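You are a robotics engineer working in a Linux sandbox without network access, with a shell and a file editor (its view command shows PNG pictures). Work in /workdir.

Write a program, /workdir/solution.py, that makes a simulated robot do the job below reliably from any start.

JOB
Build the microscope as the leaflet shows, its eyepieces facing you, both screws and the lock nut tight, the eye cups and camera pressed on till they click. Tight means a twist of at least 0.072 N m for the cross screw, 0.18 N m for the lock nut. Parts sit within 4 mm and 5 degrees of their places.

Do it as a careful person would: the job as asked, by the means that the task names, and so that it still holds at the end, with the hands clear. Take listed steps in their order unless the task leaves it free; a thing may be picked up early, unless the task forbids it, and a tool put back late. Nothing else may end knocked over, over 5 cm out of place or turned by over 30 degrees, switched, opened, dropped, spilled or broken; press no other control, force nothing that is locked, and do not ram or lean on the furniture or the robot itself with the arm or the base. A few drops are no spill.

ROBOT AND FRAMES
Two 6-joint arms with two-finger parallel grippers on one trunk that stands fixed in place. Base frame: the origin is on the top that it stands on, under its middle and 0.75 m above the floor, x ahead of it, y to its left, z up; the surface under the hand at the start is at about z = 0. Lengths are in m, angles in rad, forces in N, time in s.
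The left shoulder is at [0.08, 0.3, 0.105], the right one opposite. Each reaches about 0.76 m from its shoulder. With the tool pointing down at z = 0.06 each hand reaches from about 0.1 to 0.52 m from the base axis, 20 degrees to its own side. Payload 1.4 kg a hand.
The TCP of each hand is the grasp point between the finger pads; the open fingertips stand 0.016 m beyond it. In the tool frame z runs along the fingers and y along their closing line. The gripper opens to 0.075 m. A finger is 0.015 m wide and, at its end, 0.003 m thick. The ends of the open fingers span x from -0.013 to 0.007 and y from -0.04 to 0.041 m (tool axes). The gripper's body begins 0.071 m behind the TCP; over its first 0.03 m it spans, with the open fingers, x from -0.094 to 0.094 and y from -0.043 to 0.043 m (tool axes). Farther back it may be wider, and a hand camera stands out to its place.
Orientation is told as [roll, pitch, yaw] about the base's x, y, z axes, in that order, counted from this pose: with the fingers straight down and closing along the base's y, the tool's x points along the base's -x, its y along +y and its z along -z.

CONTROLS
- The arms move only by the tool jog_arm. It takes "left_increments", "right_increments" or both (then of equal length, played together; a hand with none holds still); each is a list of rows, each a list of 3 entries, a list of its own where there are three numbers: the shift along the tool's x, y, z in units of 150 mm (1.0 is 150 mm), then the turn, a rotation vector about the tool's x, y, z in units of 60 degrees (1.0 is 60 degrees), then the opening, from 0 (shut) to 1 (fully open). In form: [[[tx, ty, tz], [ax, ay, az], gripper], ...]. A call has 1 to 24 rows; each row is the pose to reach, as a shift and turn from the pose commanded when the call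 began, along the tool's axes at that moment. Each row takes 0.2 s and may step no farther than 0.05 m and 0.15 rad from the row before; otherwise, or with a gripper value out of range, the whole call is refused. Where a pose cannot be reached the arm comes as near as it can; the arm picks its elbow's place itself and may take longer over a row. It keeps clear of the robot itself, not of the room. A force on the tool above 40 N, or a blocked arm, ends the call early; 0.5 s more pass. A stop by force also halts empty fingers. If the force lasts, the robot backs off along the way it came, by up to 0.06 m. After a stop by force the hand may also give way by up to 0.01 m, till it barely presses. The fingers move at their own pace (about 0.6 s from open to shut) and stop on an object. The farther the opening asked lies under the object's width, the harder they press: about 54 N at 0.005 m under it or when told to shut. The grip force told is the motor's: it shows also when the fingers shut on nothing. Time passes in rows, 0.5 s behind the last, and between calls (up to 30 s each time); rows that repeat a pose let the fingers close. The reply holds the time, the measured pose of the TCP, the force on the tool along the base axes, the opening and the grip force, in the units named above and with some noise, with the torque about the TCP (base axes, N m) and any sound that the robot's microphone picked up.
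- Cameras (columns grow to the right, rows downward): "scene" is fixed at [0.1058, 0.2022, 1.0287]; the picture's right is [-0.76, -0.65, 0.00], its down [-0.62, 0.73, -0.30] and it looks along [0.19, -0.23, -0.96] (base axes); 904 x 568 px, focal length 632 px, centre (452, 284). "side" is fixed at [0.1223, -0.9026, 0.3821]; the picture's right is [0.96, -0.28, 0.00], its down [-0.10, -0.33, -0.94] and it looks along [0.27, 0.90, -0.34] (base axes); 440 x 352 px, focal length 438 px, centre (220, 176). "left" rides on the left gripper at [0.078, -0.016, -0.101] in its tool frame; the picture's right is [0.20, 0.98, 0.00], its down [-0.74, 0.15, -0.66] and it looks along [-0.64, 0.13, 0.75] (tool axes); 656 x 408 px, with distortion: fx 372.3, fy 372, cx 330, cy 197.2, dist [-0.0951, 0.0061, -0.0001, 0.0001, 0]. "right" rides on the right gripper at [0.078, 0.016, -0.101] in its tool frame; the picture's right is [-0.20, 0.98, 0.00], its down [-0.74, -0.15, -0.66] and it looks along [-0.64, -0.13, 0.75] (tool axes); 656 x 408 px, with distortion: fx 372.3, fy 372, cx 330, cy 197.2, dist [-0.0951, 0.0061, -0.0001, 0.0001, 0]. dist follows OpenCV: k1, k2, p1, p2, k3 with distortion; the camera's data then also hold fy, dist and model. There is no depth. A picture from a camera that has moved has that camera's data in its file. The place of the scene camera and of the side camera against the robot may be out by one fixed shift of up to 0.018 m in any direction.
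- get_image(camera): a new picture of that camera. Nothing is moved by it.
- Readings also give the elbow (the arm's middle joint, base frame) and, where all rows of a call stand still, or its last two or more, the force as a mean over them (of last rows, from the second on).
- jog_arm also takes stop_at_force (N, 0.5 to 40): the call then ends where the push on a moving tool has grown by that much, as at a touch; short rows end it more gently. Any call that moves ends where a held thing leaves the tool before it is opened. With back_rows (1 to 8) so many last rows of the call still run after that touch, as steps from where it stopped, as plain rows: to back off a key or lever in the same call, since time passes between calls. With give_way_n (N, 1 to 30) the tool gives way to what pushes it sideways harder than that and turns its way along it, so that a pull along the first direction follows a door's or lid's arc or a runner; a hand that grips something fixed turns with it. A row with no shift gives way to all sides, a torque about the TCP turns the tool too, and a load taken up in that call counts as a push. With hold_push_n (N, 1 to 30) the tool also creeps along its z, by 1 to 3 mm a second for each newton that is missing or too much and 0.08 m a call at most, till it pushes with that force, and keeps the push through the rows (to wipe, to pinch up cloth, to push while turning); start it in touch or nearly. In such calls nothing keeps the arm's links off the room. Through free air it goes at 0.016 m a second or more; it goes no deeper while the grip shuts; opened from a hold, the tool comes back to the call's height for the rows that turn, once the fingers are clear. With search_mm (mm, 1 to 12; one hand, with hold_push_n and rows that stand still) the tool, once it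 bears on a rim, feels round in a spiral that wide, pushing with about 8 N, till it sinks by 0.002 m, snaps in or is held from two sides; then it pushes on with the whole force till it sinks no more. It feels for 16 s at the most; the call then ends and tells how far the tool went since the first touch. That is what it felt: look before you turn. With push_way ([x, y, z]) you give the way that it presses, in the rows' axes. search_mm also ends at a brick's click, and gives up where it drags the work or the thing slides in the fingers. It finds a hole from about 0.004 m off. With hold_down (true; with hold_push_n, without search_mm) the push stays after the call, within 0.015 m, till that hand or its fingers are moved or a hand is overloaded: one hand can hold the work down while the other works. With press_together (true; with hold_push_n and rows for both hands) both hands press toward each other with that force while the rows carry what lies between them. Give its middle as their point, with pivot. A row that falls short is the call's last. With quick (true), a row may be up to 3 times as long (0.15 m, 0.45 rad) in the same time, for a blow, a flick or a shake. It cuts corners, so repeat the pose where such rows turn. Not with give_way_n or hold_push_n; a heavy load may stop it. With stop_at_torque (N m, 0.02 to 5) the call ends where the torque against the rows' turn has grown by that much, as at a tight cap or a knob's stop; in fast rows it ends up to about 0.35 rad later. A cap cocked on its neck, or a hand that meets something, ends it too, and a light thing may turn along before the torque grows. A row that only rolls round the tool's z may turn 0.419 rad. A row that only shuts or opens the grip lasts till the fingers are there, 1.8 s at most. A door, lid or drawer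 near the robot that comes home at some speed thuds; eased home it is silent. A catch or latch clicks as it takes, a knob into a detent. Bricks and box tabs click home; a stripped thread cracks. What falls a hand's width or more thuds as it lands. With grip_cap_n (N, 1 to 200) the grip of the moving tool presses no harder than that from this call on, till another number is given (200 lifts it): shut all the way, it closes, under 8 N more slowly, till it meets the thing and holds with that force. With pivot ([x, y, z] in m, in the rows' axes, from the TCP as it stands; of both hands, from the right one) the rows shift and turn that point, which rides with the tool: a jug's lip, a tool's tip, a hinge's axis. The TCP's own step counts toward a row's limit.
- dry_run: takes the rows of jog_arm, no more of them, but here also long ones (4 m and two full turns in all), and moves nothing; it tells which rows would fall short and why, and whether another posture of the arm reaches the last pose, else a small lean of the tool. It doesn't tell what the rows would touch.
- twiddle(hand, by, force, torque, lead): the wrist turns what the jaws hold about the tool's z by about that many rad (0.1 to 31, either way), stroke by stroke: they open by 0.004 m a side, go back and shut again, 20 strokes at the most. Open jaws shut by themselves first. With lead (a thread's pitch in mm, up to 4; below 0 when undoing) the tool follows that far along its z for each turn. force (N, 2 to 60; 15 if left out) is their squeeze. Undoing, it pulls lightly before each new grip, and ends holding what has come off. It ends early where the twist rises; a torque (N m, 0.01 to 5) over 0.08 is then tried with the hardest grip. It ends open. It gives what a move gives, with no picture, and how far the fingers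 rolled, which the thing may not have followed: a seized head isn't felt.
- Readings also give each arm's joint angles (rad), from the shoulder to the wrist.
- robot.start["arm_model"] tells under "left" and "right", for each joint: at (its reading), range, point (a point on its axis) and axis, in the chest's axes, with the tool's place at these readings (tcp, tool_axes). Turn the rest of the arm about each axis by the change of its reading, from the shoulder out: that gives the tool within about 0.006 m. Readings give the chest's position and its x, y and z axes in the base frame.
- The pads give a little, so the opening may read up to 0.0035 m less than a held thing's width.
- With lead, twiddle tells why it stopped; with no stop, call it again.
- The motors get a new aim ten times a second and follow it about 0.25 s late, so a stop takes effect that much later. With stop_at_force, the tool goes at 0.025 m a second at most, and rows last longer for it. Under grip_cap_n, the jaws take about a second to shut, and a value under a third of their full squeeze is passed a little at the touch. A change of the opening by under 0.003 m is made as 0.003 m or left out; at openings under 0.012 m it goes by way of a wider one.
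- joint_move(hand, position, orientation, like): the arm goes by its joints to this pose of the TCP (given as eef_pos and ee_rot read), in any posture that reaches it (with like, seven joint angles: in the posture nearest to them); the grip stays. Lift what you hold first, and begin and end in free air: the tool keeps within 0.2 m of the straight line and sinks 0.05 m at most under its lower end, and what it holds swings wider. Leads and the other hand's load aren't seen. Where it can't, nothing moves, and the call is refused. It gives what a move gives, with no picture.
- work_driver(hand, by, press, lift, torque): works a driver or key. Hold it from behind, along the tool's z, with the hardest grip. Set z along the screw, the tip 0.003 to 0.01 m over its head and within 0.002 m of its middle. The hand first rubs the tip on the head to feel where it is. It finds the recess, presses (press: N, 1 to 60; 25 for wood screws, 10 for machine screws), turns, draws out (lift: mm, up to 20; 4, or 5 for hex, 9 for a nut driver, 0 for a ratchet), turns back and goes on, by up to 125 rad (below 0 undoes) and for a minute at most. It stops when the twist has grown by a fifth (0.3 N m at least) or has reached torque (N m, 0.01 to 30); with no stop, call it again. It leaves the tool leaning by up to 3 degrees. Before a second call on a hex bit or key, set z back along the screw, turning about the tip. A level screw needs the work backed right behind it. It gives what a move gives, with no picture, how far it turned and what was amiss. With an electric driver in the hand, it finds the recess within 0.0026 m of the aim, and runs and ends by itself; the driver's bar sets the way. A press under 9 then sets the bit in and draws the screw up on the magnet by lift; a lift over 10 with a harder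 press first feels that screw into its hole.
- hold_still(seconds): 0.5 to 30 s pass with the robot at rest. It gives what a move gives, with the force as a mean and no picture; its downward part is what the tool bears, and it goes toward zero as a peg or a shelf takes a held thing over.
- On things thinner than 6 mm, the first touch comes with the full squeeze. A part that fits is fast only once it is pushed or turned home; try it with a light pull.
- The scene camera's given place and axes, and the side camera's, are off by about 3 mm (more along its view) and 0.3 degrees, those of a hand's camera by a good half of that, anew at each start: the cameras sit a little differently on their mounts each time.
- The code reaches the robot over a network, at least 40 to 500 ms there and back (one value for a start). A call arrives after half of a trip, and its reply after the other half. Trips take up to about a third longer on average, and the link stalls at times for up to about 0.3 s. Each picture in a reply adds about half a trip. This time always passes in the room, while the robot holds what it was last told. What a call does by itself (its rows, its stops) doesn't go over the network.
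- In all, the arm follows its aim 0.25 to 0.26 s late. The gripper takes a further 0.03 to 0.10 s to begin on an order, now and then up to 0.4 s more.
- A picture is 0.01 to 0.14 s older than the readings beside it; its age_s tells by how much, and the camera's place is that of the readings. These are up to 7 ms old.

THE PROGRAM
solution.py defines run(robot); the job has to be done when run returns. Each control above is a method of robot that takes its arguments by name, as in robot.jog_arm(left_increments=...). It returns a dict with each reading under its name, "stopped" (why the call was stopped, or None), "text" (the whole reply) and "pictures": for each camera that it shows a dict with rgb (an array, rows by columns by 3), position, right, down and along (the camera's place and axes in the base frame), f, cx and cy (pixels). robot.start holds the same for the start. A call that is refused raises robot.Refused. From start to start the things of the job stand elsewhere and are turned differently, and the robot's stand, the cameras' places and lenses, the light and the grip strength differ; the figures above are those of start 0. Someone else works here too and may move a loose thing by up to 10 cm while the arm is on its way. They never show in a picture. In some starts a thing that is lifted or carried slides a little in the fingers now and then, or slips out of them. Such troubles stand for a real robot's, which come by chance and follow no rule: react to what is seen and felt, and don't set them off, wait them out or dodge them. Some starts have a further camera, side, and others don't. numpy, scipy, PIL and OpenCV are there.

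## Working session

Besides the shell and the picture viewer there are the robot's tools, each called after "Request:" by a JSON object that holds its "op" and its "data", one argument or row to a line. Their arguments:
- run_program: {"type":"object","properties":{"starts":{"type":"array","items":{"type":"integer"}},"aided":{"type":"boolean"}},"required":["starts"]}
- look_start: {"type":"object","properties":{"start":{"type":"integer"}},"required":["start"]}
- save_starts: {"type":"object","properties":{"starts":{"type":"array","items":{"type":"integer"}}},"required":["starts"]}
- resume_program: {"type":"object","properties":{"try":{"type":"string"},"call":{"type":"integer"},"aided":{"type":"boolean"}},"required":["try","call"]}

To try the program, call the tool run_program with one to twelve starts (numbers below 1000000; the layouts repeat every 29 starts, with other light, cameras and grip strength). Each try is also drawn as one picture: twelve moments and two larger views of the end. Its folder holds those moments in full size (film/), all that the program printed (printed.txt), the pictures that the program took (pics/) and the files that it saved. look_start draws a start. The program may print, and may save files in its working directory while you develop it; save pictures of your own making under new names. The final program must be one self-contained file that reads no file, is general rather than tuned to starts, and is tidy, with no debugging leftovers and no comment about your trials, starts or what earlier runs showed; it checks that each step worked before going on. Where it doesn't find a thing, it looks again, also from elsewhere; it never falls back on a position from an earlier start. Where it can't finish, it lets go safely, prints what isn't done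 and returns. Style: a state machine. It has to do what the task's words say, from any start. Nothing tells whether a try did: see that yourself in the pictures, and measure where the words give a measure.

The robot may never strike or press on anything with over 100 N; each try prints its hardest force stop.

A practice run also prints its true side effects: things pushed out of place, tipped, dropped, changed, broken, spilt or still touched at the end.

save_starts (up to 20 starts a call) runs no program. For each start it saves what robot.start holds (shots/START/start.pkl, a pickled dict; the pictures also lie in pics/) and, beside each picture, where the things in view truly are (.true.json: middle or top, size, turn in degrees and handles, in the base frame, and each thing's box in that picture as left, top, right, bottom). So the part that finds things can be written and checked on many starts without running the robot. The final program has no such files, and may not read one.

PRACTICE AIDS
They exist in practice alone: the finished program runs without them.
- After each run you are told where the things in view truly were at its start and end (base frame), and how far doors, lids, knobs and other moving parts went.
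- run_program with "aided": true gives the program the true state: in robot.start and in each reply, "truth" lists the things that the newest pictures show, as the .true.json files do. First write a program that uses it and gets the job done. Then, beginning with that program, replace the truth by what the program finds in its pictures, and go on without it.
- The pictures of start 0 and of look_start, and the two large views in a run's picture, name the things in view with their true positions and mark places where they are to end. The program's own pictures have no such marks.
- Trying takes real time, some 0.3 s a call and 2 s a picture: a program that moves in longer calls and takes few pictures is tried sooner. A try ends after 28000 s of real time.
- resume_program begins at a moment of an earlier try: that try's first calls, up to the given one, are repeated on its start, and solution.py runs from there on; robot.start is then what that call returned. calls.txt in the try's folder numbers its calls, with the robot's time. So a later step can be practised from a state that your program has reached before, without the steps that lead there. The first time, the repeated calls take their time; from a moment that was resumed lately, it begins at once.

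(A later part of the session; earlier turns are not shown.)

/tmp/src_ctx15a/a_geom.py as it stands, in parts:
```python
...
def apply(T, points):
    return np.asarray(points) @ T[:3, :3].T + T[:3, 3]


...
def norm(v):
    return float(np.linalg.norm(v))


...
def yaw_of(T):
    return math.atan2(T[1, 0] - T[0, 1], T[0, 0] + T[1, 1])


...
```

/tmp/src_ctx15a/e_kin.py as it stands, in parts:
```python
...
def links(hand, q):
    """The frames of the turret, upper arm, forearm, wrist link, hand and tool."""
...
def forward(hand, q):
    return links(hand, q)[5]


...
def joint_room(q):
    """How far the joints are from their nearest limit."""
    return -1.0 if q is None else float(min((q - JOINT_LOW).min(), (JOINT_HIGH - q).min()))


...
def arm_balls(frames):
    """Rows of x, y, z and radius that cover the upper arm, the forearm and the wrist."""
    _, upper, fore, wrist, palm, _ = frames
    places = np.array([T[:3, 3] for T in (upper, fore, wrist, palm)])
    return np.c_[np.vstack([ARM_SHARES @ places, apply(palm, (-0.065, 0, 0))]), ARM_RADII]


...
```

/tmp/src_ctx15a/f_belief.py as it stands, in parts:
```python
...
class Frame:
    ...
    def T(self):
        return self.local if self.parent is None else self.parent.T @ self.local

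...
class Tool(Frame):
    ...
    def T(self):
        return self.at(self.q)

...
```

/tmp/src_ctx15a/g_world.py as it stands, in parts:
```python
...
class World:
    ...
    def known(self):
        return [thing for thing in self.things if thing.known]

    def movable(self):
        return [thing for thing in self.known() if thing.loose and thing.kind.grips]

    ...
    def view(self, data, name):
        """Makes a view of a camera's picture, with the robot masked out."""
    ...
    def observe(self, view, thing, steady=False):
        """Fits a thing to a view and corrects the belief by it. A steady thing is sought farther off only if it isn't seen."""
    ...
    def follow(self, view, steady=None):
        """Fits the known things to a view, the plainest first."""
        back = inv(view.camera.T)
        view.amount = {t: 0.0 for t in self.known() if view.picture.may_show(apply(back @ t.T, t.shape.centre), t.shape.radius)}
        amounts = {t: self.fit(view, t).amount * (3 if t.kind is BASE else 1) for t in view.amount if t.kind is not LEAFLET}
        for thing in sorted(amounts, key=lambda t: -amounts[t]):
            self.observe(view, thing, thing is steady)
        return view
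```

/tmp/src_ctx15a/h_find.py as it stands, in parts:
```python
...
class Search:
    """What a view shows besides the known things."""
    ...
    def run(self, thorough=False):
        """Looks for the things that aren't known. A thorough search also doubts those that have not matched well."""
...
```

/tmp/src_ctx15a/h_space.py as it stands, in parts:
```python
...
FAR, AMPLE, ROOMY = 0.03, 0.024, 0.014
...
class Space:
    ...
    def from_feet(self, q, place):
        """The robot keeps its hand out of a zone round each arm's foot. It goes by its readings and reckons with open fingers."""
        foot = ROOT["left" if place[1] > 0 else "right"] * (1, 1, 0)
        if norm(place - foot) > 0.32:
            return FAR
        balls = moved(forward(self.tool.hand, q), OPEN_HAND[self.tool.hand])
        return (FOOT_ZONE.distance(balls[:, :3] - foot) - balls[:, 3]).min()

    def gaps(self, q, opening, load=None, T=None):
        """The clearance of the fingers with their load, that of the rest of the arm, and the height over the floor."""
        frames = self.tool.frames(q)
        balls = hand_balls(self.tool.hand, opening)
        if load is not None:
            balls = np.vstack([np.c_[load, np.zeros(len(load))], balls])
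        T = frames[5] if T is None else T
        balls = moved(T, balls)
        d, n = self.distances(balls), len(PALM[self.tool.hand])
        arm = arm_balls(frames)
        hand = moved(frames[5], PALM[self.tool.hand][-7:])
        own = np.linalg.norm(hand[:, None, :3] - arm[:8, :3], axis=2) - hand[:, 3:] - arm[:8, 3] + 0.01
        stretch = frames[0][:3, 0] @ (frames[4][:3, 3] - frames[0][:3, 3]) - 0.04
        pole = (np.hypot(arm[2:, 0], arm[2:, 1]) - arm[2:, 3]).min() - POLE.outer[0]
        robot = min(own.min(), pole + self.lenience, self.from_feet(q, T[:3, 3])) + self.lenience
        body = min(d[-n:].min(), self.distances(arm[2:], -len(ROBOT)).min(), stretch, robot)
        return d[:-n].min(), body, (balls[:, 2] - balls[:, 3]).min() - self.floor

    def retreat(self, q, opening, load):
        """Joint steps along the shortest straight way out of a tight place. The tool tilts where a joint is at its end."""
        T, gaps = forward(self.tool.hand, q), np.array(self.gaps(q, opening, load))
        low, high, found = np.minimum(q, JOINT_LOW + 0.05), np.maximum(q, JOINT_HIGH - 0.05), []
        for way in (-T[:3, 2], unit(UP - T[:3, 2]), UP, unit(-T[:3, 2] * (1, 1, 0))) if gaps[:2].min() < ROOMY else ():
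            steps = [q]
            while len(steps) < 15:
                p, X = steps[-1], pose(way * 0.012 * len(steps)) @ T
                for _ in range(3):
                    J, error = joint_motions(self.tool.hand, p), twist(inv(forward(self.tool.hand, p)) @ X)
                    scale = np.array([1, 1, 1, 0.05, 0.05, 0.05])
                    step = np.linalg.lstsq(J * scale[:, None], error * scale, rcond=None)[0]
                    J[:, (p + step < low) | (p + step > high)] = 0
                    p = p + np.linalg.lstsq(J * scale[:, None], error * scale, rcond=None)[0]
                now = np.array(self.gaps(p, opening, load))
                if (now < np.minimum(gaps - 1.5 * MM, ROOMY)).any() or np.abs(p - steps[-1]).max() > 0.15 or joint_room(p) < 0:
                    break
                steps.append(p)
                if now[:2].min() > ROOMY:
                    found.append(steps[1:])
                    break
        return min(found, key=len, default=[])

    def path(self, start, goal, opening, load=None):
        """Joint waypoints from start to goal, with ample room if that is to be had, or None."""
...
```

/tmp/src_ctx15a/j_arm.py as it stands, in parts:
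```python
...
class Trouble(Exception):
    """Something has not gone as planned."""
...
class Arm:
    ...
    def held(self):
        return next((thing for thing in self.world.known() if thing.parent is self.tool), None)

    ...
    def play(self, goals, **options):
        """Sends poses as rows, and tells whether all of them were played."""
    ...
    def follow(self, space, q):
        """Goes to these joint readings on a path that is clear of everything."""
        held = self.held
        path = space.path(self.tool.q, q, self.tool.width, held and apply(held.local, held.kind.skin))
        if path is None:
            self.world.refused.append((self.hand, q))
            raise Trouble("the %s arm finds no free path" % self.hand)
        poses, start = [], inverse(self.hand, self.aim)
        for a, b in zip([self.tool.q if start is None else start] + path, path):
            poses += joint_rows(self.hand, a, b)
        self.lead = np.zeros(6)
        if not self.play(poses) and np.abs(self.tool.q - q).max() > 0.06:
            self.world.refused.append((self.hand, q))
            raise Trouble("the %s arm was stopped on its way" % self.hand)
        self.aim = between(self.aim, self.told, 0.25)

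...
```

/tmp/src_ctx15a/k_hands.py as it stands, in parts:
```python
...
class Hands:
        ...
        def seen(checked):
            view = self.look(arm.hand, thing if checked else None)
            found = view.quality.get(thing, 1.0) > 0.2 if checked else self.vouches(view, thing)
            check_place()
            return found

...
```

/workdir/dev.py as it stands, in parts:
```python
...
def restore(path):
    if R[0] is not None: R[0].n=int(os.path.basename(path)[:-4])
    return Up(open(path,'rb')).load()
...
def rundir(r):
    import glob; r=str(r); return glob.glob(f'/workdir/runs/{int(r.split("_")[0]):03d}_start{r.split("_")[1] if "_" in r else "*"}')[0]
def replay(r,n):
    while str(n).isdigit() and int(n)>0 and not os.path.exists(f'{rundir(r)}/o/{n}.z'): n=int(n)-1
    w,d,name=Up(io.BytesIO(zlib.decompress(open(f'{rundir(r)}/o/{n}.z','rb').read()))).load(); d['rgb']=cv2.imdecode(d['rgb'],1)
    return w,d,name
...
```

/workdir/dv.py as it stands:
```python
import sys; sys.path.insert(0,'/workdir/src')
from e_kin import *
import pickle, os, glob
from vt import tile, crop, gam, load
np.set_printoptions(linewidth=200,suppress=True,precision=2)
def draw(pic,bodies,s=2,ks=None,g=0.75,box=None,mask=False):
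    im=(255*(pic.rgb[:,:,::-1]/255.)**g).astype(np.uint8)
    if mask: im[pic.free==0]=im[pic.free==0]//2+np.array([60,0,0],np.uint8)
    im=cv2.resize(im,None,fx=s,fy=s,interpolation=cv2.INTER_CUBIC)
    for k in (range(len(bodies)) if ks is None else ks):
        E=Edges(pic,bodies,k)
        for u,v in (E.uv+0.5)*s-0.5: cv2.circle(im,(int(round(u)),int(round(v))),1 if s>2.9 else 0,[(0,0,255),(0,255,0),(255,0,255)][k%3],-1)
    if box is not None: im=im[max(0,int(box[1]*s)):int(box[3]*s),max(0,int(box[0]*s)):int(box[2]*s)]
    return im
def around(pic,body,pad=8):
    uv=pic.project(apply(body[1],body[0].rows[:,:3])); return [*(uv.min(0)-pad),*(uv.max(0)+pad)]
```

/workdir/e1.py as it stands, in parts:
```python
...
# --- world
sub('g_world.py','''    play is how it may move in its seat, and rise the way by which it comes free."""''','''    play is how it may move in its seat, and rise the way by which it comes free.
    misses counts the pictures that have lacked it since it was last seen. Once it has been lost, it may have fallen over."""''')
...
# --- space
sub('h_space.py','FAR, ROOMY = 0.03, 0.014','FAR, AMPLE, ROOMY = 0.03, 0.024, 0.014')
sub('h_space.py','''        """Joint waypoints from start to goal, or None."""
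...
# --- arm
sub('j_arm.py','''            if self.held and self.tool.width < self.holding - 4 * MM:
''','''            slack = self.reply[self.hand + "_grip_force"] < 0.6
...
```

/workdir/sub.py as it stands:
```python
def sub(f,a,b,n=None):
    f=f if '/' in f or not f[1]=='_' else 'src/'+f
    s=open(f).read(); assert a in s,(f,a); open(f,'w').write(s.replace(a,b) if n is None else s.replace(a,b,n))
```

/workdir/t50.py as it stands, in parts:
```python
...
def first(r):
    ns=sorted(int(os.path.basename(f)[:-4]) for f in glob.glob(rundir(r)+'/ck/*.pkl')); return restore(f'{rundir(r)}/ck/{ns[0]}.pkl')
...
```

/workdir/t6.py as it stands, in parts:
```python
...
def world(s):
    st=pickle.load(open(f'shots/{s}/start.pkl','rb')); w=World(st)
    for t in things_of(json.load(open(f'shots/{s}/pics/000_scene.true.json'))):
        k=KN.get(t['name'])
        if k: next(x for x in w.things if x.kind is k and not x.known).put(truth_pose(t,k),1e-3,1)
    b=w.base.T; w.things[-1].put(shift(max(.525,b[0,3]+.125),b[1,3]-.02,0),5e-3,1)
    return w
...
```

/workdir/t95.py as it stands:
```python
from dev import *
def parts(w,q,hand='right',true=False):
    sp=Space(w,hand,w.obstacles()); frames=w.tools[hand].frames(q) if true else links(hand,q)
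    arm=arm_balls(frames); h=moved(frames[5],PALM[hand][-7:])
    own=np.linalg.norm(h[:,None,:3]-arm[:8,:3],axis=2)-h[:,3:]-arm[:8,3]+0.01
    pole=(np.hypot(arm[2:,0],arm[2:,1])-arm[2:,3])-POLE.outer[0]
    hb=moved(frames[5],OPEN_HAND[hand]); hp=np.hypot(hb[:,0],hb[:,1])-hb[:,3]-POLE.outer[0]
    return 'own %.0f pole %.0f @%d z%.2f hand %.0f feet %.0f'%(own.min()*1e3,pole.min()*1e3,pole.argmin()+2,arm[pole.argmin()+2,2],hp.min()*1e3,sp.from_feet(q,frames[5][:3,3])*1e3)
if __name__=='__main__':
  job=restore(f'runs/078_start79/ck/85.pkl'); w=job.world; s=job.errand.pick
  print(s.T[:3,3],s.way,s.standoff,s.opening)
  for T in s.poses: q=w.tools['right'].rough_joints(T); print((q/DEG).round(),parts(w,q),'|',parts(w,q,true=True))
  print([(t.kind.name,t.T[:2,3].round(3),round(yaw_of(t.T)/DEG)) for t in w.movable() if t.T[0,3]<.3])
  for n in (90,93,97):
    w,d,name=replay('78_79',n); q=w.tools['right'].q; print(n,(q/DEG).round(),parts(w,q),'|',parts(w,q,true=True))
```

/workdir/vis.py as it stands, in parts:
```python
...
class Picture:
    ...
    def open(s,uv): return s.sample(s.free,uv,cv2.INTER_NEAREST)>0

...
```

```bash
cd /workdir; cat > t96.py <<'E'
from dev import *
import glob
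r=sys.argv[1]; kind=globals()[sys.argv[2]]; last=None
ns=sorted(int(os.path.basename(f)[:-2]) for f in glob.glob(rundir(r)+'/o/*.z') if os.path.basename(f)[:-2].isdigit())
for n in ns:
    if int(sys.argv[3])<=n<=int(sys.argv[4]):
        w,d,name=replay(r,n); s=[(t.T[:2,3].round(3).tolist(),round(yaw_of(t.T)/DEG),round(t.worth,2)) for t in w.known() if t.kind is kind]
        print(n,name,s)
E
python3 t96.py 78_79 CLIP 0 45; grep -nE "nudged stage clip|review stage clip|stage clip 1\.[2-9]" runs/078_start79/log.txt | head -20 | cut -c1-160
```

```text
5 scene [([0.184, -0.159], 176, np.float64(1.45)), ([0.184, -0.159], 176, np.float64(1.93))]
8 right [([0.182, -0.16], 176, np.float64(1.45)), ([0.182, -0.16], 176, np.float64(1.93))]
10 right [([0.18, -0.159], 177, np.float64(1.45)), ([0.18, -0.159], 177, np.float64(1.93))]
15 left [([0.18, -0.158], 177, np.float64(1.45)), ([0.18, -0.158], 177, np.float64(1.93))]
19 right [([0.178, -0.158], 177, np.float64(1.45)), ([0.178, -0.158], 177, np.float64(1.93))]
21 right [([0.178, -0.158], 177, np.float64(1.45)), ([0.178, -0.158], 177, np.float64(1.93))]
23 right [([0.178, -0.158], 177, np.float64(1.45)), ([0.178, -0.158], 177, np.float64(1.93))]
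25 right [([0.178, -0.158], 177, np.float64(1.45)), ([0.178, -0.158], 177, np.float64(1.93))]
27 right [([0.177, -0.158], 177, np.float64(1.45)), ([0.177, -0.158], 177, np.float64(1.93))]
30 right [([0.177, -0.158], 177, np.float64(1.45)), ([0.177, -0.158], 177, np.float64(1.93))]
32 right [([0.177, -0.158], 177, np.float64(1.45)), ([0.177, -0.158], 177, np.float64(1.93))]
38 right [([0.178, -0.158], 177, np.float64(1.45)), ([0.178, -0.158], 177, np.float64(1.93))]
40 right [([0.178, -0.158], 177, np.float64(1.45)), ([0.178, -0.158], 177, np.float64(1.93))]
23:0    patch [483 434] 24.93 1.451 stage clip 1.44
43:0    patch [487 446] 11.56 1.445 stage clip 1.45
```

```bash
cd /workdir; cat src/c_parts.py | sed -n 1,150p
```

```text
from b_shape import *
# ---------------------------------------------------------------------------------------------
# The kit. Each part stands on its z = 0; its front is toward -y.

UP = np.array([0.0, 0, 1])
DOWN = np.diag([-1.0, 1, -1, 1])
LEANS = (0, 10, 20, 27, 33, 39, 45, 51, 57, 64, 72)
SIDES, ENDS, ROUND = (90, -90), (0, 180), range(0, 360, 30)


class Grip:
    """The tool's pose in a part's frame, and the width between the pads. They shut on a soft part only by squash.

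    axis is the frame of the pinched piece, where that is round. Fingers that come askew turn the part into the grip squared.
    Shut fingers don't hold the part but draw it along by pull."""

    def __init__(self, T, width, cost, lean, spot, squash, axis):
        self.T, self.width, self.cost, self.lean, self.spot, self.squash, self.axis = T, width, cost, lean, spot, squash, axis
        self.squared = self.pull = None

    @property
    def held(self):
        return self.squared or self

    def shifted(self, T, **changes):
        grip = copy.copy(self)
        vars(grip).update(changes, T=T)
        return grip


def pinch(point, headings, width, cost=0.0, spots=((-1, 6),), leans=LEANS, frame=np.eye(4), squash=0.0):
    """Grips that close on a point of a part. A heading is the way the fingers lean; they close across it.

    A spot is the place (x, z) on the pads, in the tool frame, that meets the point."""
    return [Grip(frame @ mm(*point) @ rz(heading * DEG) @ ry(-lean * DEG) @ DOWN @ rz(flip) @ mm(-x, 0, -z),
                 width * MM, cost + 0.01 * z, lean, np.array([x, 0, z]) * MM, squash * MM, frame @ mm(*point) if headings is ROUND else None)
            for heading in headings for lean in leans for flip in (0, math.pi) for x, z in spots]


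def toppled(solids, tilt, azimuth):
    """The pose of a body that lies on the table with this direction of its own pointing up."""
    T = ry(-tilt * DEG) @ rz(-azimuth * DEG)
    return shift(0, 0, -min(apply(T, solid.skin(1.5 * MM))[:, 2].min() for solid in solids)) @ T


class Kind:
    """A kind of thing: its shape, how many turns leave it alike (0: all), its mass and its grips.

    rest is how it is laid out and falls are the other ways in which it can come to lie.
    gap is how near the fingers may come to other things when they take it."""

    def __init__(self, name, solids, folds, mass=0.0, grips=(), step=1.5, rest=np.eye(4), falls=(), gap=0.8, blur=0.35):
        self.name, self.shape, self.folds, self.mass, self.gap = name, Shape(solids, step, blur), folds, mass, gap * MM
        self.grips, self.rests, self.colour = list(grips), [rest] + [toppled(solids, *fall) for fall in falls], solids[0].colour
        self.colours = [2 * solid.colour + side for solid in solids[:2] for side in (0, 1)]
        self.turns = [rz(2 * math.pi * k / (folds or 24)) for k in range(folds or 24)]
        self.skin = np.vstack([solid.skin(6 * self.shape.step) for solid in solids])
        self.sizes = np.array([0.12 if self.colour in (STEEL, PINE) else 0.55, 2.0]) * self.shape.radius

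    def has_heading(self, T):
        """Whether it makes a difference how a part in this pose is turned on the table."""
        return self.folds or abs(T[2, 2]) < 0.9

    def lowest(self, T):
        return apply(T, self.skin)[:, 2].min()

    def laid(self, rest, place, yaw):
        """The pose of a part that rests with its middle over a place."""
        T = rz(yaw) @ rest
        return shift(*(place - apply(T, self.shape.centre))[:2], 0) @ T


def dots(z, d, x, y=0):
    """A pair of dark holes in a face."""
    return [Solid(BLACK, (z - 1, z + 0.05), d=d, at=(s * x, y), weight=3, ends=(1,)) for s in (1, -1)]


def sleeve(colour, height):
    return Solid(colour, (0, height), box=(36, 32), hole=(24.5, 20.5), bevel=0.6)


TIPS = ((0, 12), (4, 12.5), (-3, 12.5))
CORNERS_OF_PADS = ((0, 13), (4, 13.5), (-3, 13.5))
ON_SIDE, ON_FACE, ON_HEAD = (90, 0), (90, 90), (180, 0)
LYING = mm(0, 0, 2.5) @ ry(83.5 * DEG)
OCULAR = mm(0, -43.5, 52) @ rx(45 * DEG)

BASE = Kind("base", [
    Solid(WHITE, (2.7, 18), box=(160, 200), corner=10.5, bevel=1.1),
    Solid(WHITE, (18, 21), d=69.5, bore=60.4, at=(0, -30), weight=0.5),
    Solid(WHITE, (18, 21), box=(91, 47), hole=(84.4, 40.3), at=(0, 60), weight=0.5), *dots(18, 4.2, 32, 60),
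    *(Solid(GREY, (18, 28.8), d=5, at=(x, -6), bevel=1) for x in (46, -46))], 1, 1.0, step=2.5)
DISC = Kind("stage disc", [Solid(BLACK, (0, 7), d=60, bevel=0.5), Solid(BLACK, (3.1, 6.5), d=60.1, ends=(-1,))], 0, 0.03,
            pinch((0, 0, 4), [0], 60, spots=((0, 13.7), (4, 14), (-3, 14))))
CLIP = Kind("stage clip", [
    Solid(STEEL, (0, 17), d=12, bevel=0.4), Solid(BLACK, (16, 17.05), d=4.8, weight=2, ends=(1,)),
    Solid(STEEL, (7.4, 8.2), box=(29, 8.1), at=(19.5, 0), ends=(1,))], 1, 0.01,
    pinch((0, 0, 11), ENDS, 12, spots=((0, 9),)) + pinch((0, 0, 14), ROUND, 12, 0.3, TIPS[:1])
    + pinch((25, 0, 7.8), ENDS, 8.1, 1.5, TIPS[:1]), step=1)
COLUMN = Kind("column", [
    Solid(STEEL, (0, 8), box=(84, 40), bevel=0.3, ends=(1,)), Solid(STEEL, (8, 165.5), box=(24, 20), bevel=0.4),
    Solid(STEEL, (165.5, 178.6), d=7.5, bevel=0.8), *dots(8, 5.2, 32)], 2, 0.4,
    [g for z, cost in ((150, 1.2), (115, 0.9), (80, 0.2), (50, 0))
     for g in pinch((0, 0, z), [0], 20, cost) + pinch((0, 0, z), [90], 24, cost)], step=2, falls=[(93.6, 90), (100.8, 0)])
SCREW = Kind("screw", [Solid(STEEL, (0, 15), d=5, bevel=0.6), Solid(STEEL, (15, 18.9), d=8.6, bevel=0.9)], 0, 0.004,
             pinch((0, 0, 16.7), [0], 8.6, spots=CORNERS_OF_PADS, leans=LEANS + (83.5, 95, 105, 115, 125, 135))
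             + pinch((9.4, 0, 3.2), [90], 19, 2.0, ((0, 13.8), (5, 14.2), (-4, 14.2)), frame=inv(LYING)),
             step=0.8, rest=LYING, gap=-0.3, blur=0.9)
LONG = Kind("long spacer", [sleeve(BLACK, 70)], 2, 0.06,
            [g for ahead in (0, -8) for g in pinch((ahead, 0, 60), [0], 32) + pinch((0, ahead, 60), [90], 36)], falls=[ON_SIDE, ON_FACE])
LAMP = Kind("ring lamp", [
    sleeve(GREY, 20), Solid(GREY, (0, 13.5), box=(22, 32), at=(0, -31.5), bevel=0.5),
    Solid(GREY, (0, 16), d=90, bore=56, at=(0, -90), bevel=0.5),
    Solid(YELLOW, (15, 16.1), d=78, bore=68, at=(0, -90), weight=0.6)], 1, 0.15,
    [g for y in (-4, -10) for g in pinch((0, y, 13), SIDES, 36, spots=((0, 9),), leans=LEANS + (16, 24))]
    + [g for x in (36.5, -36.5) for g in pinch((x, -90, 10), SIDES, 17, 1.0, ((0, 10),))]
    + pinch((0, -126.5, 10), ENDS, 17, 1.5, ((0, 10),)), step=2)
SHORT = Kind("short spacer", [sleeve(RED, 20)], 2, 0.02,
             [g for ahead in (0, -8) for point, heading, width in (((ahead, 0, 13), 0, 32), ((0, ahead, 13), 90, 36))
              for g in pinch(point, [heading], width, spots=((-1, 9),))], falls=[ON_SIDE, ON_FACE])
FOCUS = Kind("focus arm", [
    sleeve(WHITE, 50), Solid(WHITE, (0, 46), box=(38, 39), at=(0, -36.7), bevel=3),
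    Solid(WHITE, (0, 15.8), d=64, bore=51, at=(0, -90), bevel=0.5),
    *(Solid(BLACK, (18.8, 33), d=32.4, frame=mm(0, -36.8, 24.3) @ ry(a * DEG), bevel=1) for a in SIDES)], 1, 0.25,
    pinch((0, -37, 27), SIDES, 66, spots=((-1, 4),)) + pinch((0, -2, 38), SIDES, 36, 0.2), falls=[(90, -90), (174.3, 90)])
NUT = Kind("lock nut", [Solid(BLACK, (0, 17), d=32.3, bevel=1)], 0, 0.02, pinch((0, 0, 9), [0], 32, spots=((0, 11),)), falls=[ON_SIDE])
BARREL = Kind("zoom barrel", [
    Solid(BLACK, (0, 43.7), d=49.3, bevel=1), Solid(WHITE, (43.7, 56), d=58.3, bevel=0.5),
    Solid(BLACK, (56, 74.2), d=58.6, bevel=0.3), Solid(WHITE, (74.2, 91.5), d=58.3, bevel=2),
    Solid(STEEL, (91.5, 101.8), d=35.8, bevel=1), Solid(LENS, (101, 101.9), d=23.7, ends=(1,))], 0, 0.3,
    pinch((0, 0, 78), [0], 58), falls=[ON_SIDE])
HEAD = Kind("binocular head", [
    Solid(WHITE, (0, 37.8), box=(56.5, 52.5), at=(0, 6.5), bevel=2), Solid(STEEL, (37.8, 47.7), d=20, at=(0, 14.5), bevel=1),
    Solid(WHITE, (-48, -28), box=(92, 27), frame=OCULAR, bevel=2), Solid(WHITE, (0, 18), box=(56.4, 20), at=(0, -23.5), bevel=1),
    *(Solid(BLACK, (-28, 0), d=28.2, bore=23.6, at=(x, 0), frame=OCULAR, bevel=0.3) for x in (31, -31))], 1, 0.25,
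    pinch((0, 18, 27), SIDES, 56) + pinch((0, 14.5, 43.5), ROUND, 20, 0.5, TIPS[:1])
    + [g for x in (31, -31) for g in pinch((x, 0, -14), ROUND, 28.2, 2.5, leans=(0, 20, 39, 57, 75, 90), frame=OCULAR)],
    falls=[(90, -90), (64.6, 90), (166.2, -90)])
EYEPIECE = Kind("eyepiece", [
    Solid(STEEL, (0, 20), d=23, bevel=0.6), Solid(BLACK, (20, 44.3), d=27.6, bevel=1.2),
    Solid(YELLOW, (25.2, 27.8), d=27.9, weight=0.5), Solid(LENS, (43, 44.5), d=18, ends=(1,))], 0, 0.03,
    pinch((0, 0, 34), [0], 27.6), falls=[ON_SIDE, ON_HEAD])
CUP = Kind("eye cup", [Solid(BLUE, (0, 16), d=34, bore=27.7, bevel=1), Solid(BLUE, (10, 12), d=28.6, bore=19.6)], 0, 0.01,
           pinch((0, 0, 9), [0], 34, spots=((0, 10),), squash=2.7), falls=[ON_SIDE, ON_HEAD], blur=0.6)
TUBE = Kind("camera tube", [Solid(STEEL, (0, 33.7), d=30, bevel=1), Solid(BLACK, (33.7, 41), d=21.6, bevel=1)], 0, 0.04,
            pinch((0, 0, 23), [0], 30), falls=[ON_SIDE, ON_HEAD])
CAMERA = Kind("camera", [
    Solid(BLUE, (8, 44.5), box=(40.6, 40.6), bevel=2), Solid(BLACK, (0, 8), d=30, bevel=0.5),
    Solid(BLACK, (43, 44.6), box=(15.8, 5.7), weight=2, ends=(1,))], 2, 0.05,
    pinch((0, 0, 30), (0, 90), 40) + pinch((0, 0, 36), (0, 90), 40, 0.1, leans=(51, 57, 61)), falls=[ON_SIDE, ON_HEAD])
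```

```bash
cd /workdir; cat t81.py t31.py; sed -n 150,230p src/c_parts.py
```

```text
from dev import *
import sys
job=restore(sys.argv[1]); w=job.world; w.refused.clear()
key=(lambda t:-min(norm(t.T[:2,3]-r[:2]) for r in ROOT.values())) if 'far' in sys.argv else (lambda t:min(norm(t.T[:2,3]-r[:2]) for r in ROOT.values()))
t=min((t for t in w.movable() if t.kind.name==sys.argv[2]),key=key); t0=time.time()
P=TightPlanner(w,t,w.movable() if 'free' in sys.argv else ())
for s in P.all_picks[:4]:
    T=s.T@s.grip.T; sp=P.spaces[s.hand]; q=sp.tool.rough_joints(T)
    print(desc(s),twist(inv(s.grip.held.T)@s.grip.T)[3:].round(2),np.round(sp.gaps(q,s.opening,T=T)[:2],4),q.round(2))
print('%.1f s'%(time.time()-t0),len(tip_grips(t.kind))); e=rescue(w,t); print(e and (e.thing.kind.name,desc(e.pick),desc(e.goal)),'%.1f s'%(time.time()-t0))
# why no errand: t31.py RUN n
from dev import *
job=restore(f'{rundir(sys.argv[1])}/ck/{sys.argv[2]}.pkl'); w=job.world; st=job.step
t0=time.time(); F=Fetching(w,st,job.carrier)
for P in F.planners:
    print(st.name,P.thing.T[:3,3].round(3),round(yaw_of(P.thing.T)/DEG),'grips',len(P.grips))
    f=F.fittings(P); print(' fit',len(f),*[desc(s) for s in f[:8]],sep=' | ')
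    print(' picks',len(P.all_picks),*[desc(s) for s in P.all_picks[:6]],sep=' | ')
    print(' free picks',*[desc(s) for s in Planner(w,P.thing,F.loose).all_picks[:6]],sep=' | ')
e=F.errand(True); print(time.time()-t0, e and (e.thing.kind.name,e.fits,desc(e.pick),desc(e.goal),e.goal.T[:2,3]))
    pinch((0, 0, 30), (0, 90), 40) + pinch((0, 0, 36), (0, 90), 40, 0.1, leans=(51, 57, 61)), falls=[ON_SIDE, ON_HEAD])

BLOCK = Kind("wooden block", [Solid(PINE, (0, 11.3), box=(64, 24), bevel=0.4), *dots(11.3, 4.9, 18)], 2)
LEAFLET = Kind("leaflet", [Solid(PAPER, (0, 297), box=(2, 420), frame=ry(30 * DEG)),
                           Solid(PAPER, (0, 1.5), box=(150, 420), at=(80, 0), weight=0)], 1, step=6)
POLE = Solid(BLACK, (0, 900), d=50)
STAND = Shape([Solid(BLACK, (0, 40), d=120), POLE], 50)
ARM_FOOT = Shape([Solid(BLACK, (0, 22), box=(80, 204)), Solid(BLACK, (0, 150), d=110)], 50)
FOOT_ZONE = Shape([Solid(BLACK, (0, 58), box=(66, 202)), Solid(BLACK, (0, 116), d=126)], 50)


class Thread:
    """A thread's travel in its turns, the twist that shows it is tight, the squeeze, and the fingertips' height on its head."""

    TURNS = 6

    def __init__(self, travel, twist, squeeze, over):
        self.travel, self.twist, self.squeeze, self.over = travel * MM, twist, squeeze, over * MM

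    def advance(self, angle):
        """How far the head goes down when the hand swings by an angle, of which the pads lose a little."""
        return self.travel * max(angle - 1 * DEG, 0) / (2 * math.pi * self.TURNS)


class Step:
    """A part's place on another one, how deep it goes into or over it, and how far short the hand may let go.

    A part that spins is free to turn in its seat. One with a tilt goes in edge first."""

    def __init__(self, name, kind, carrier, seat, depth, short=0.0, thread=None, clicks=False, spins=False, tilt=0.0):
        self.name, self.kind, self.carrier, self.seat, self.tilt = name, kind, carrier, seat, tilt * DEG
        self.depth, self.short, self.thread, self.clicks, self.spins = depth * MM, short * MM, thread, clicks, spins
        self.highest = thread.travel + 4 * MM if thread else 3.5 * MM if clicks else 2.2 * MM
        self.play = spread(0.25 * MM, np.array([0.3, 0.3, 4 if spins else 0.7 if kind.folds else 0.1]))

    def offset(self, thing):
        """How far a thing on the carrier is off its place."""
        return min((twist(inv(self.seat @ turn) @ thing.local) for turn in self.kind.turns), key=lambda x: abs(x[5]))

    def place(self, thing, carrier):
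        """Takes a part to lie about as it does when it is let go in its seat."""
        A = adjoint(pose(thing.shape.centre))
        doubt = A @ spread(1.5 * MM, np.array([2, 2, 3 if self.kind.folds else 0.1])) @ A.T
        thing.reset(carrier, self.seat @ shift(0, 0, self.thread.travel if self.thread else 0), doubt)
        thing.known, thing.play = True, self.play

    def is_home(self, thing):
        offset = self.offset(thing)
        return offset[2] < self.highest and norm(offset[:2]) < 3 * MM and norm(offset[3:5]) < (12 if self.thread else 4) * DEG

    def seat_in_belief(self, thing):
        """Takes a part to sit as it should. One that spins keeps the heading that was seen."""
        heading, doubt = 0.0, self.play.copy()
        if self.spins:
            heading, doubt[5, 5] = self.offset(thing)[5], thing.doubt(thing.parent)[5, 5]
        thing.reset(thing.parent, self.seat @ rz(heading), doubt)


SWING = math.atan2(24, 46)
STEPS = [
    Step("stage disc", DISC, "base", mm(0, -30, 18), 3, 2.3, tilt=4),
    Step("left clip", CLIP, "base", mm(-46, -6, 18) @ rz(-SWING), 11, spins=True),
    Step("right clip", CLIP, "base", mm(46, -6, 18) @ rz(math.pi + SWING), 11, spins=True),
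    Step("column", COLUMN, "base", mm(0, 60, 18), 3),
    Step("left screw", SCREW, "base", mm(-32, 60, 11), 15, 7.5, Thread(5, 0.08, 55, -1.6)),
    Step("right screw", SCREW, "base", mm(32, 60, 11), 15, 7.5, Thread(5, 0.08, 55, -1.6)),
    Step("long spacer", LONG, "column", mm(0, 0, 8), 157.5),
    Step("ring lamp", LAMP, "column", mm(0, 0, 78), 87.5),
    Step("short spacer", SHORT, "column", mm(0, 0, 98), 67.5),
    Step("focus arm", FOCUS, "column", mm(0, 0, 118), 47.5),
    Step("lock nut", NUT, "column", mm(0, 0, 168), 10.6, 9, Thread(9, 0.2, 25, 4)),
    Step("zoom barrel", BARREL, "focus arm", mm(0, -90, -28), 44),
    Step("binocular head", HEAD, "zoom barrel", mm(0, 0, 91.7), 10, spins=True),
    Step("left eyepiece", EYEPIECE, "binocular head", OCULAR @ mm(-31, 0, -20), 20),
    Step("right eyepiece", EYEPIECE, "binocular head", OCULAR @ mm(31, 0, -20), 20),
    Step("left eye cup", CUP, "binocular head", OCULAR @ mm(-31, 0, 16), 8, clicks=True),
    Step("right eye cup", CUP, "binocular head", OCULAR @ mm(31, 0, 16), 8, clicks=True),
    Step("camera tube", TUBE, "binocular head", mm(0, 14.5, 37.8), 10),
    Step("camera", CAMERA, "binocular head", mm(0, 14.5, 71.5), 7.5, clicks=True, spins=True),
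]
```

```bash
cd /workdir; cat > t97.py <<'E'
from t95 import *
import glob,re
for f in sorted(glob.glob('runs/06[6-9]_*/log.txt')+glob.glob('runs/07*/log.txt')):
    d=os.path.dirname(f); seen=set()
    for l in open(f):
        if "meet the robot's body" in l:
            n=int(l.split()[0]); hand='left' if 'left hand' in l else 'right'
            for k in (n,):
                if os.path.exists(f'{d}/ck/{k}.pkl'):
                    try: w=restore(f'{d}/ck/{k}.pkl').world
                    except Exception as e: continue
                    q=w.tools[hand].q; key=tuple((q/DEG/2).round())
                    if key not in seen: print(d[5:],n,hand[0],(q/DEG).round(),w.tools[hand].T[:3,3].round(2),parts(w,q,hand)); seen.add(key)
                    break
            else: print(d[5:],n,'-')
E
python3 t97.py | head -40
```

```text
066_start14 162 -
066_start14 163 -
066_start14 629 -
066_start14 630 -
066_start14 928 -
066_start14 929 -
066_start14 1292 -
066_start14 1293 -
066_start14 1329 -
066_start14 1330 -
066_start14 1374 -
066_start14 1375 -
078_start72 168 -
078_start72 169 -
078_start79 94 -
078_start79 95 -
078_start79 98 r [107.  -6. 137.  65. -30. -52.] [ 0.13 -0.15  0.06] own 82 pole -14 @13 z0.16 hand 36 feet 19
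078_start79 100 r [107.  -6. 137.  65. -30. -52.] [ 0.13 -0.15  0.06] own 83 pole -16 @13 z0.16 hand 36 feet 19
078_start81 798 r [137. -21.  98. -11.   0. -83.] [-0.19 -0.01  0.54] own 131 pole 113 @12 z0.50 hand 24 feet 30
078_start81 800 r [137. -21.  97. -11.   0. -82.] [-0.19 -0.01  0.54] own 131 pole 113 @12 z0.50 hand 24 feet 30
078_start81 877 r [129.  14.  86.  73.  -0.  76.] [-0.18 -0.05  0.13] own 75 pole 65 @9 z0.38 hand 62 feet 30
078_start81 878 r [129.   3.  84.  65.  -0.  68.] [-0.19 -0.03  0.2 ] own 84 pole 60 @10 z0.44 hand 62 feet 30
```

```bash
cd /workdir; cat > /tmp/e.py <<'E'
from sub import sub
sub('h_space.py','''        pole = (np.hypot(arm[2:, 0], arm[2:, 1]) - arm[2:, 3]).min() - POLE.outer[0]
        robot = min(own.min(), pole + self.lenience, self.from_feet(q, T[:3, 3])) + self.lenience
''','''        robot = min(own.min(), self.from_pole(q, arm) + self.lenience, self.from_feet(q, T[:3, 3])) + self.lenience
''')
sub('h_space.py','''    def gaps(self, q, opening''','''    def from_pole(self, q, arm):
        """The arm keeps off the pole, both where it is and where it reads, and it doesn't reach round behind it."""
        if norm(arm[-2, :2]) < 0.16:
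            arm = np.vstack([arm, arm_balls(links(self.tool.hand, q))[2:]])
        inward = q[0] if self.tool.hand == "right" else -q[0]
        return min((np.hypot(arm[2:, 0], arm[2:, 1]) - arm[2:, 3]).min() - POLE.outer[0], 0.2 * (2.1 - inward))

    def gaps(self, q, opening''')
sub('h_space.py','''    def retreat(self, q''','''    def roomier(self, q, opening, load):
        """Joint angles close by at which the arm has more room, and the fingers no less."""
        least = min(self.gaps(q, opening, load)[0], ROOMY)
        options = [(self.gaps(p, opening, load), p) for p in q + self.rng.normal(0, 0.04, (100, 6)) if joint_room(p) > 0]
        return max(options, key=lambda option: (option[0][0] >= least, option[0][1]))[1]

    def retreat(self, q''')
sub('j_arm.py','''        held = self.held
        path = space.path(self.tool.q, q, self.tool.width, held and apply(held.local, held.kind.skin))
''','''        load = self.held and apply(self.held.local, self.held.kind.skin)
        path = space.path(self.tool.q, q, self.tool.width, load)
''')
sub('j_arm.py','''            self.world.refused.append((self.hand, q))
            raise Trouble("the %s arm was stopped''','''            self.world.refused.append((self.hand, q))
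            if "would meet" in self.reply["text"]:
                self.play([forward(self.hand, space.roomier(self.tool.q, self.tool.width, load))])
            raise Trouble("the %s arm was stopped''')
sub('g_world.py','''            self.observe(view, thing, thing is steady)
        return view''','''            self.observe(view, thing, thing is steady)
        for a, b in itertools.combinations(sorted(self.movable(), key=lambda t: -t.worth), 2):
            b.known &= a.kind is not b.kind or norm(apply(a.T - b.T, a.shape.centre)) > 0.4 * a.shape.radius
        return view''')
sub('g_world.py','''        """Fits the known things to a view, the plainest first."""''','''        """Fits the known things to a view, the plainest first. Two like parts that turn out to be in one place are one."""''')
E
PYTHONPATH=$PYTHONPATH:. python3 /tmp/e.py; grep -n "def apply" -A3 src/a_geom.py; cat > t98.py <<'E'
from dev import *
w,d,name=replay('78_79',5); v=w.follow(w.view(d,name)); print([(t.known,type(t.known)) for t in w.things if t.kind is CLIP])
s=Search(w,v); s.run(); print([(t.known,t.T[:2,3]) for t in w.things if t.kind is CLIP])
E
python3 t98.py | tail -4 | cut -c1-200
```

```text
65:def apply(T, points):
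66-    return np.asarray(points) @ T[:3, :3].T + T[:3, 3]
67-
68-
   patch [285 428] 20.2 1.439 stage clip 0.00
   patch [273 395] 20.22 1.459 stage clip 0.00
   patch [628 390] 18.63 1.459 stage clip 1.82
[(True, array([ 0.15, -0.37])), (True, array([ 0.18, -0.16]))]
```

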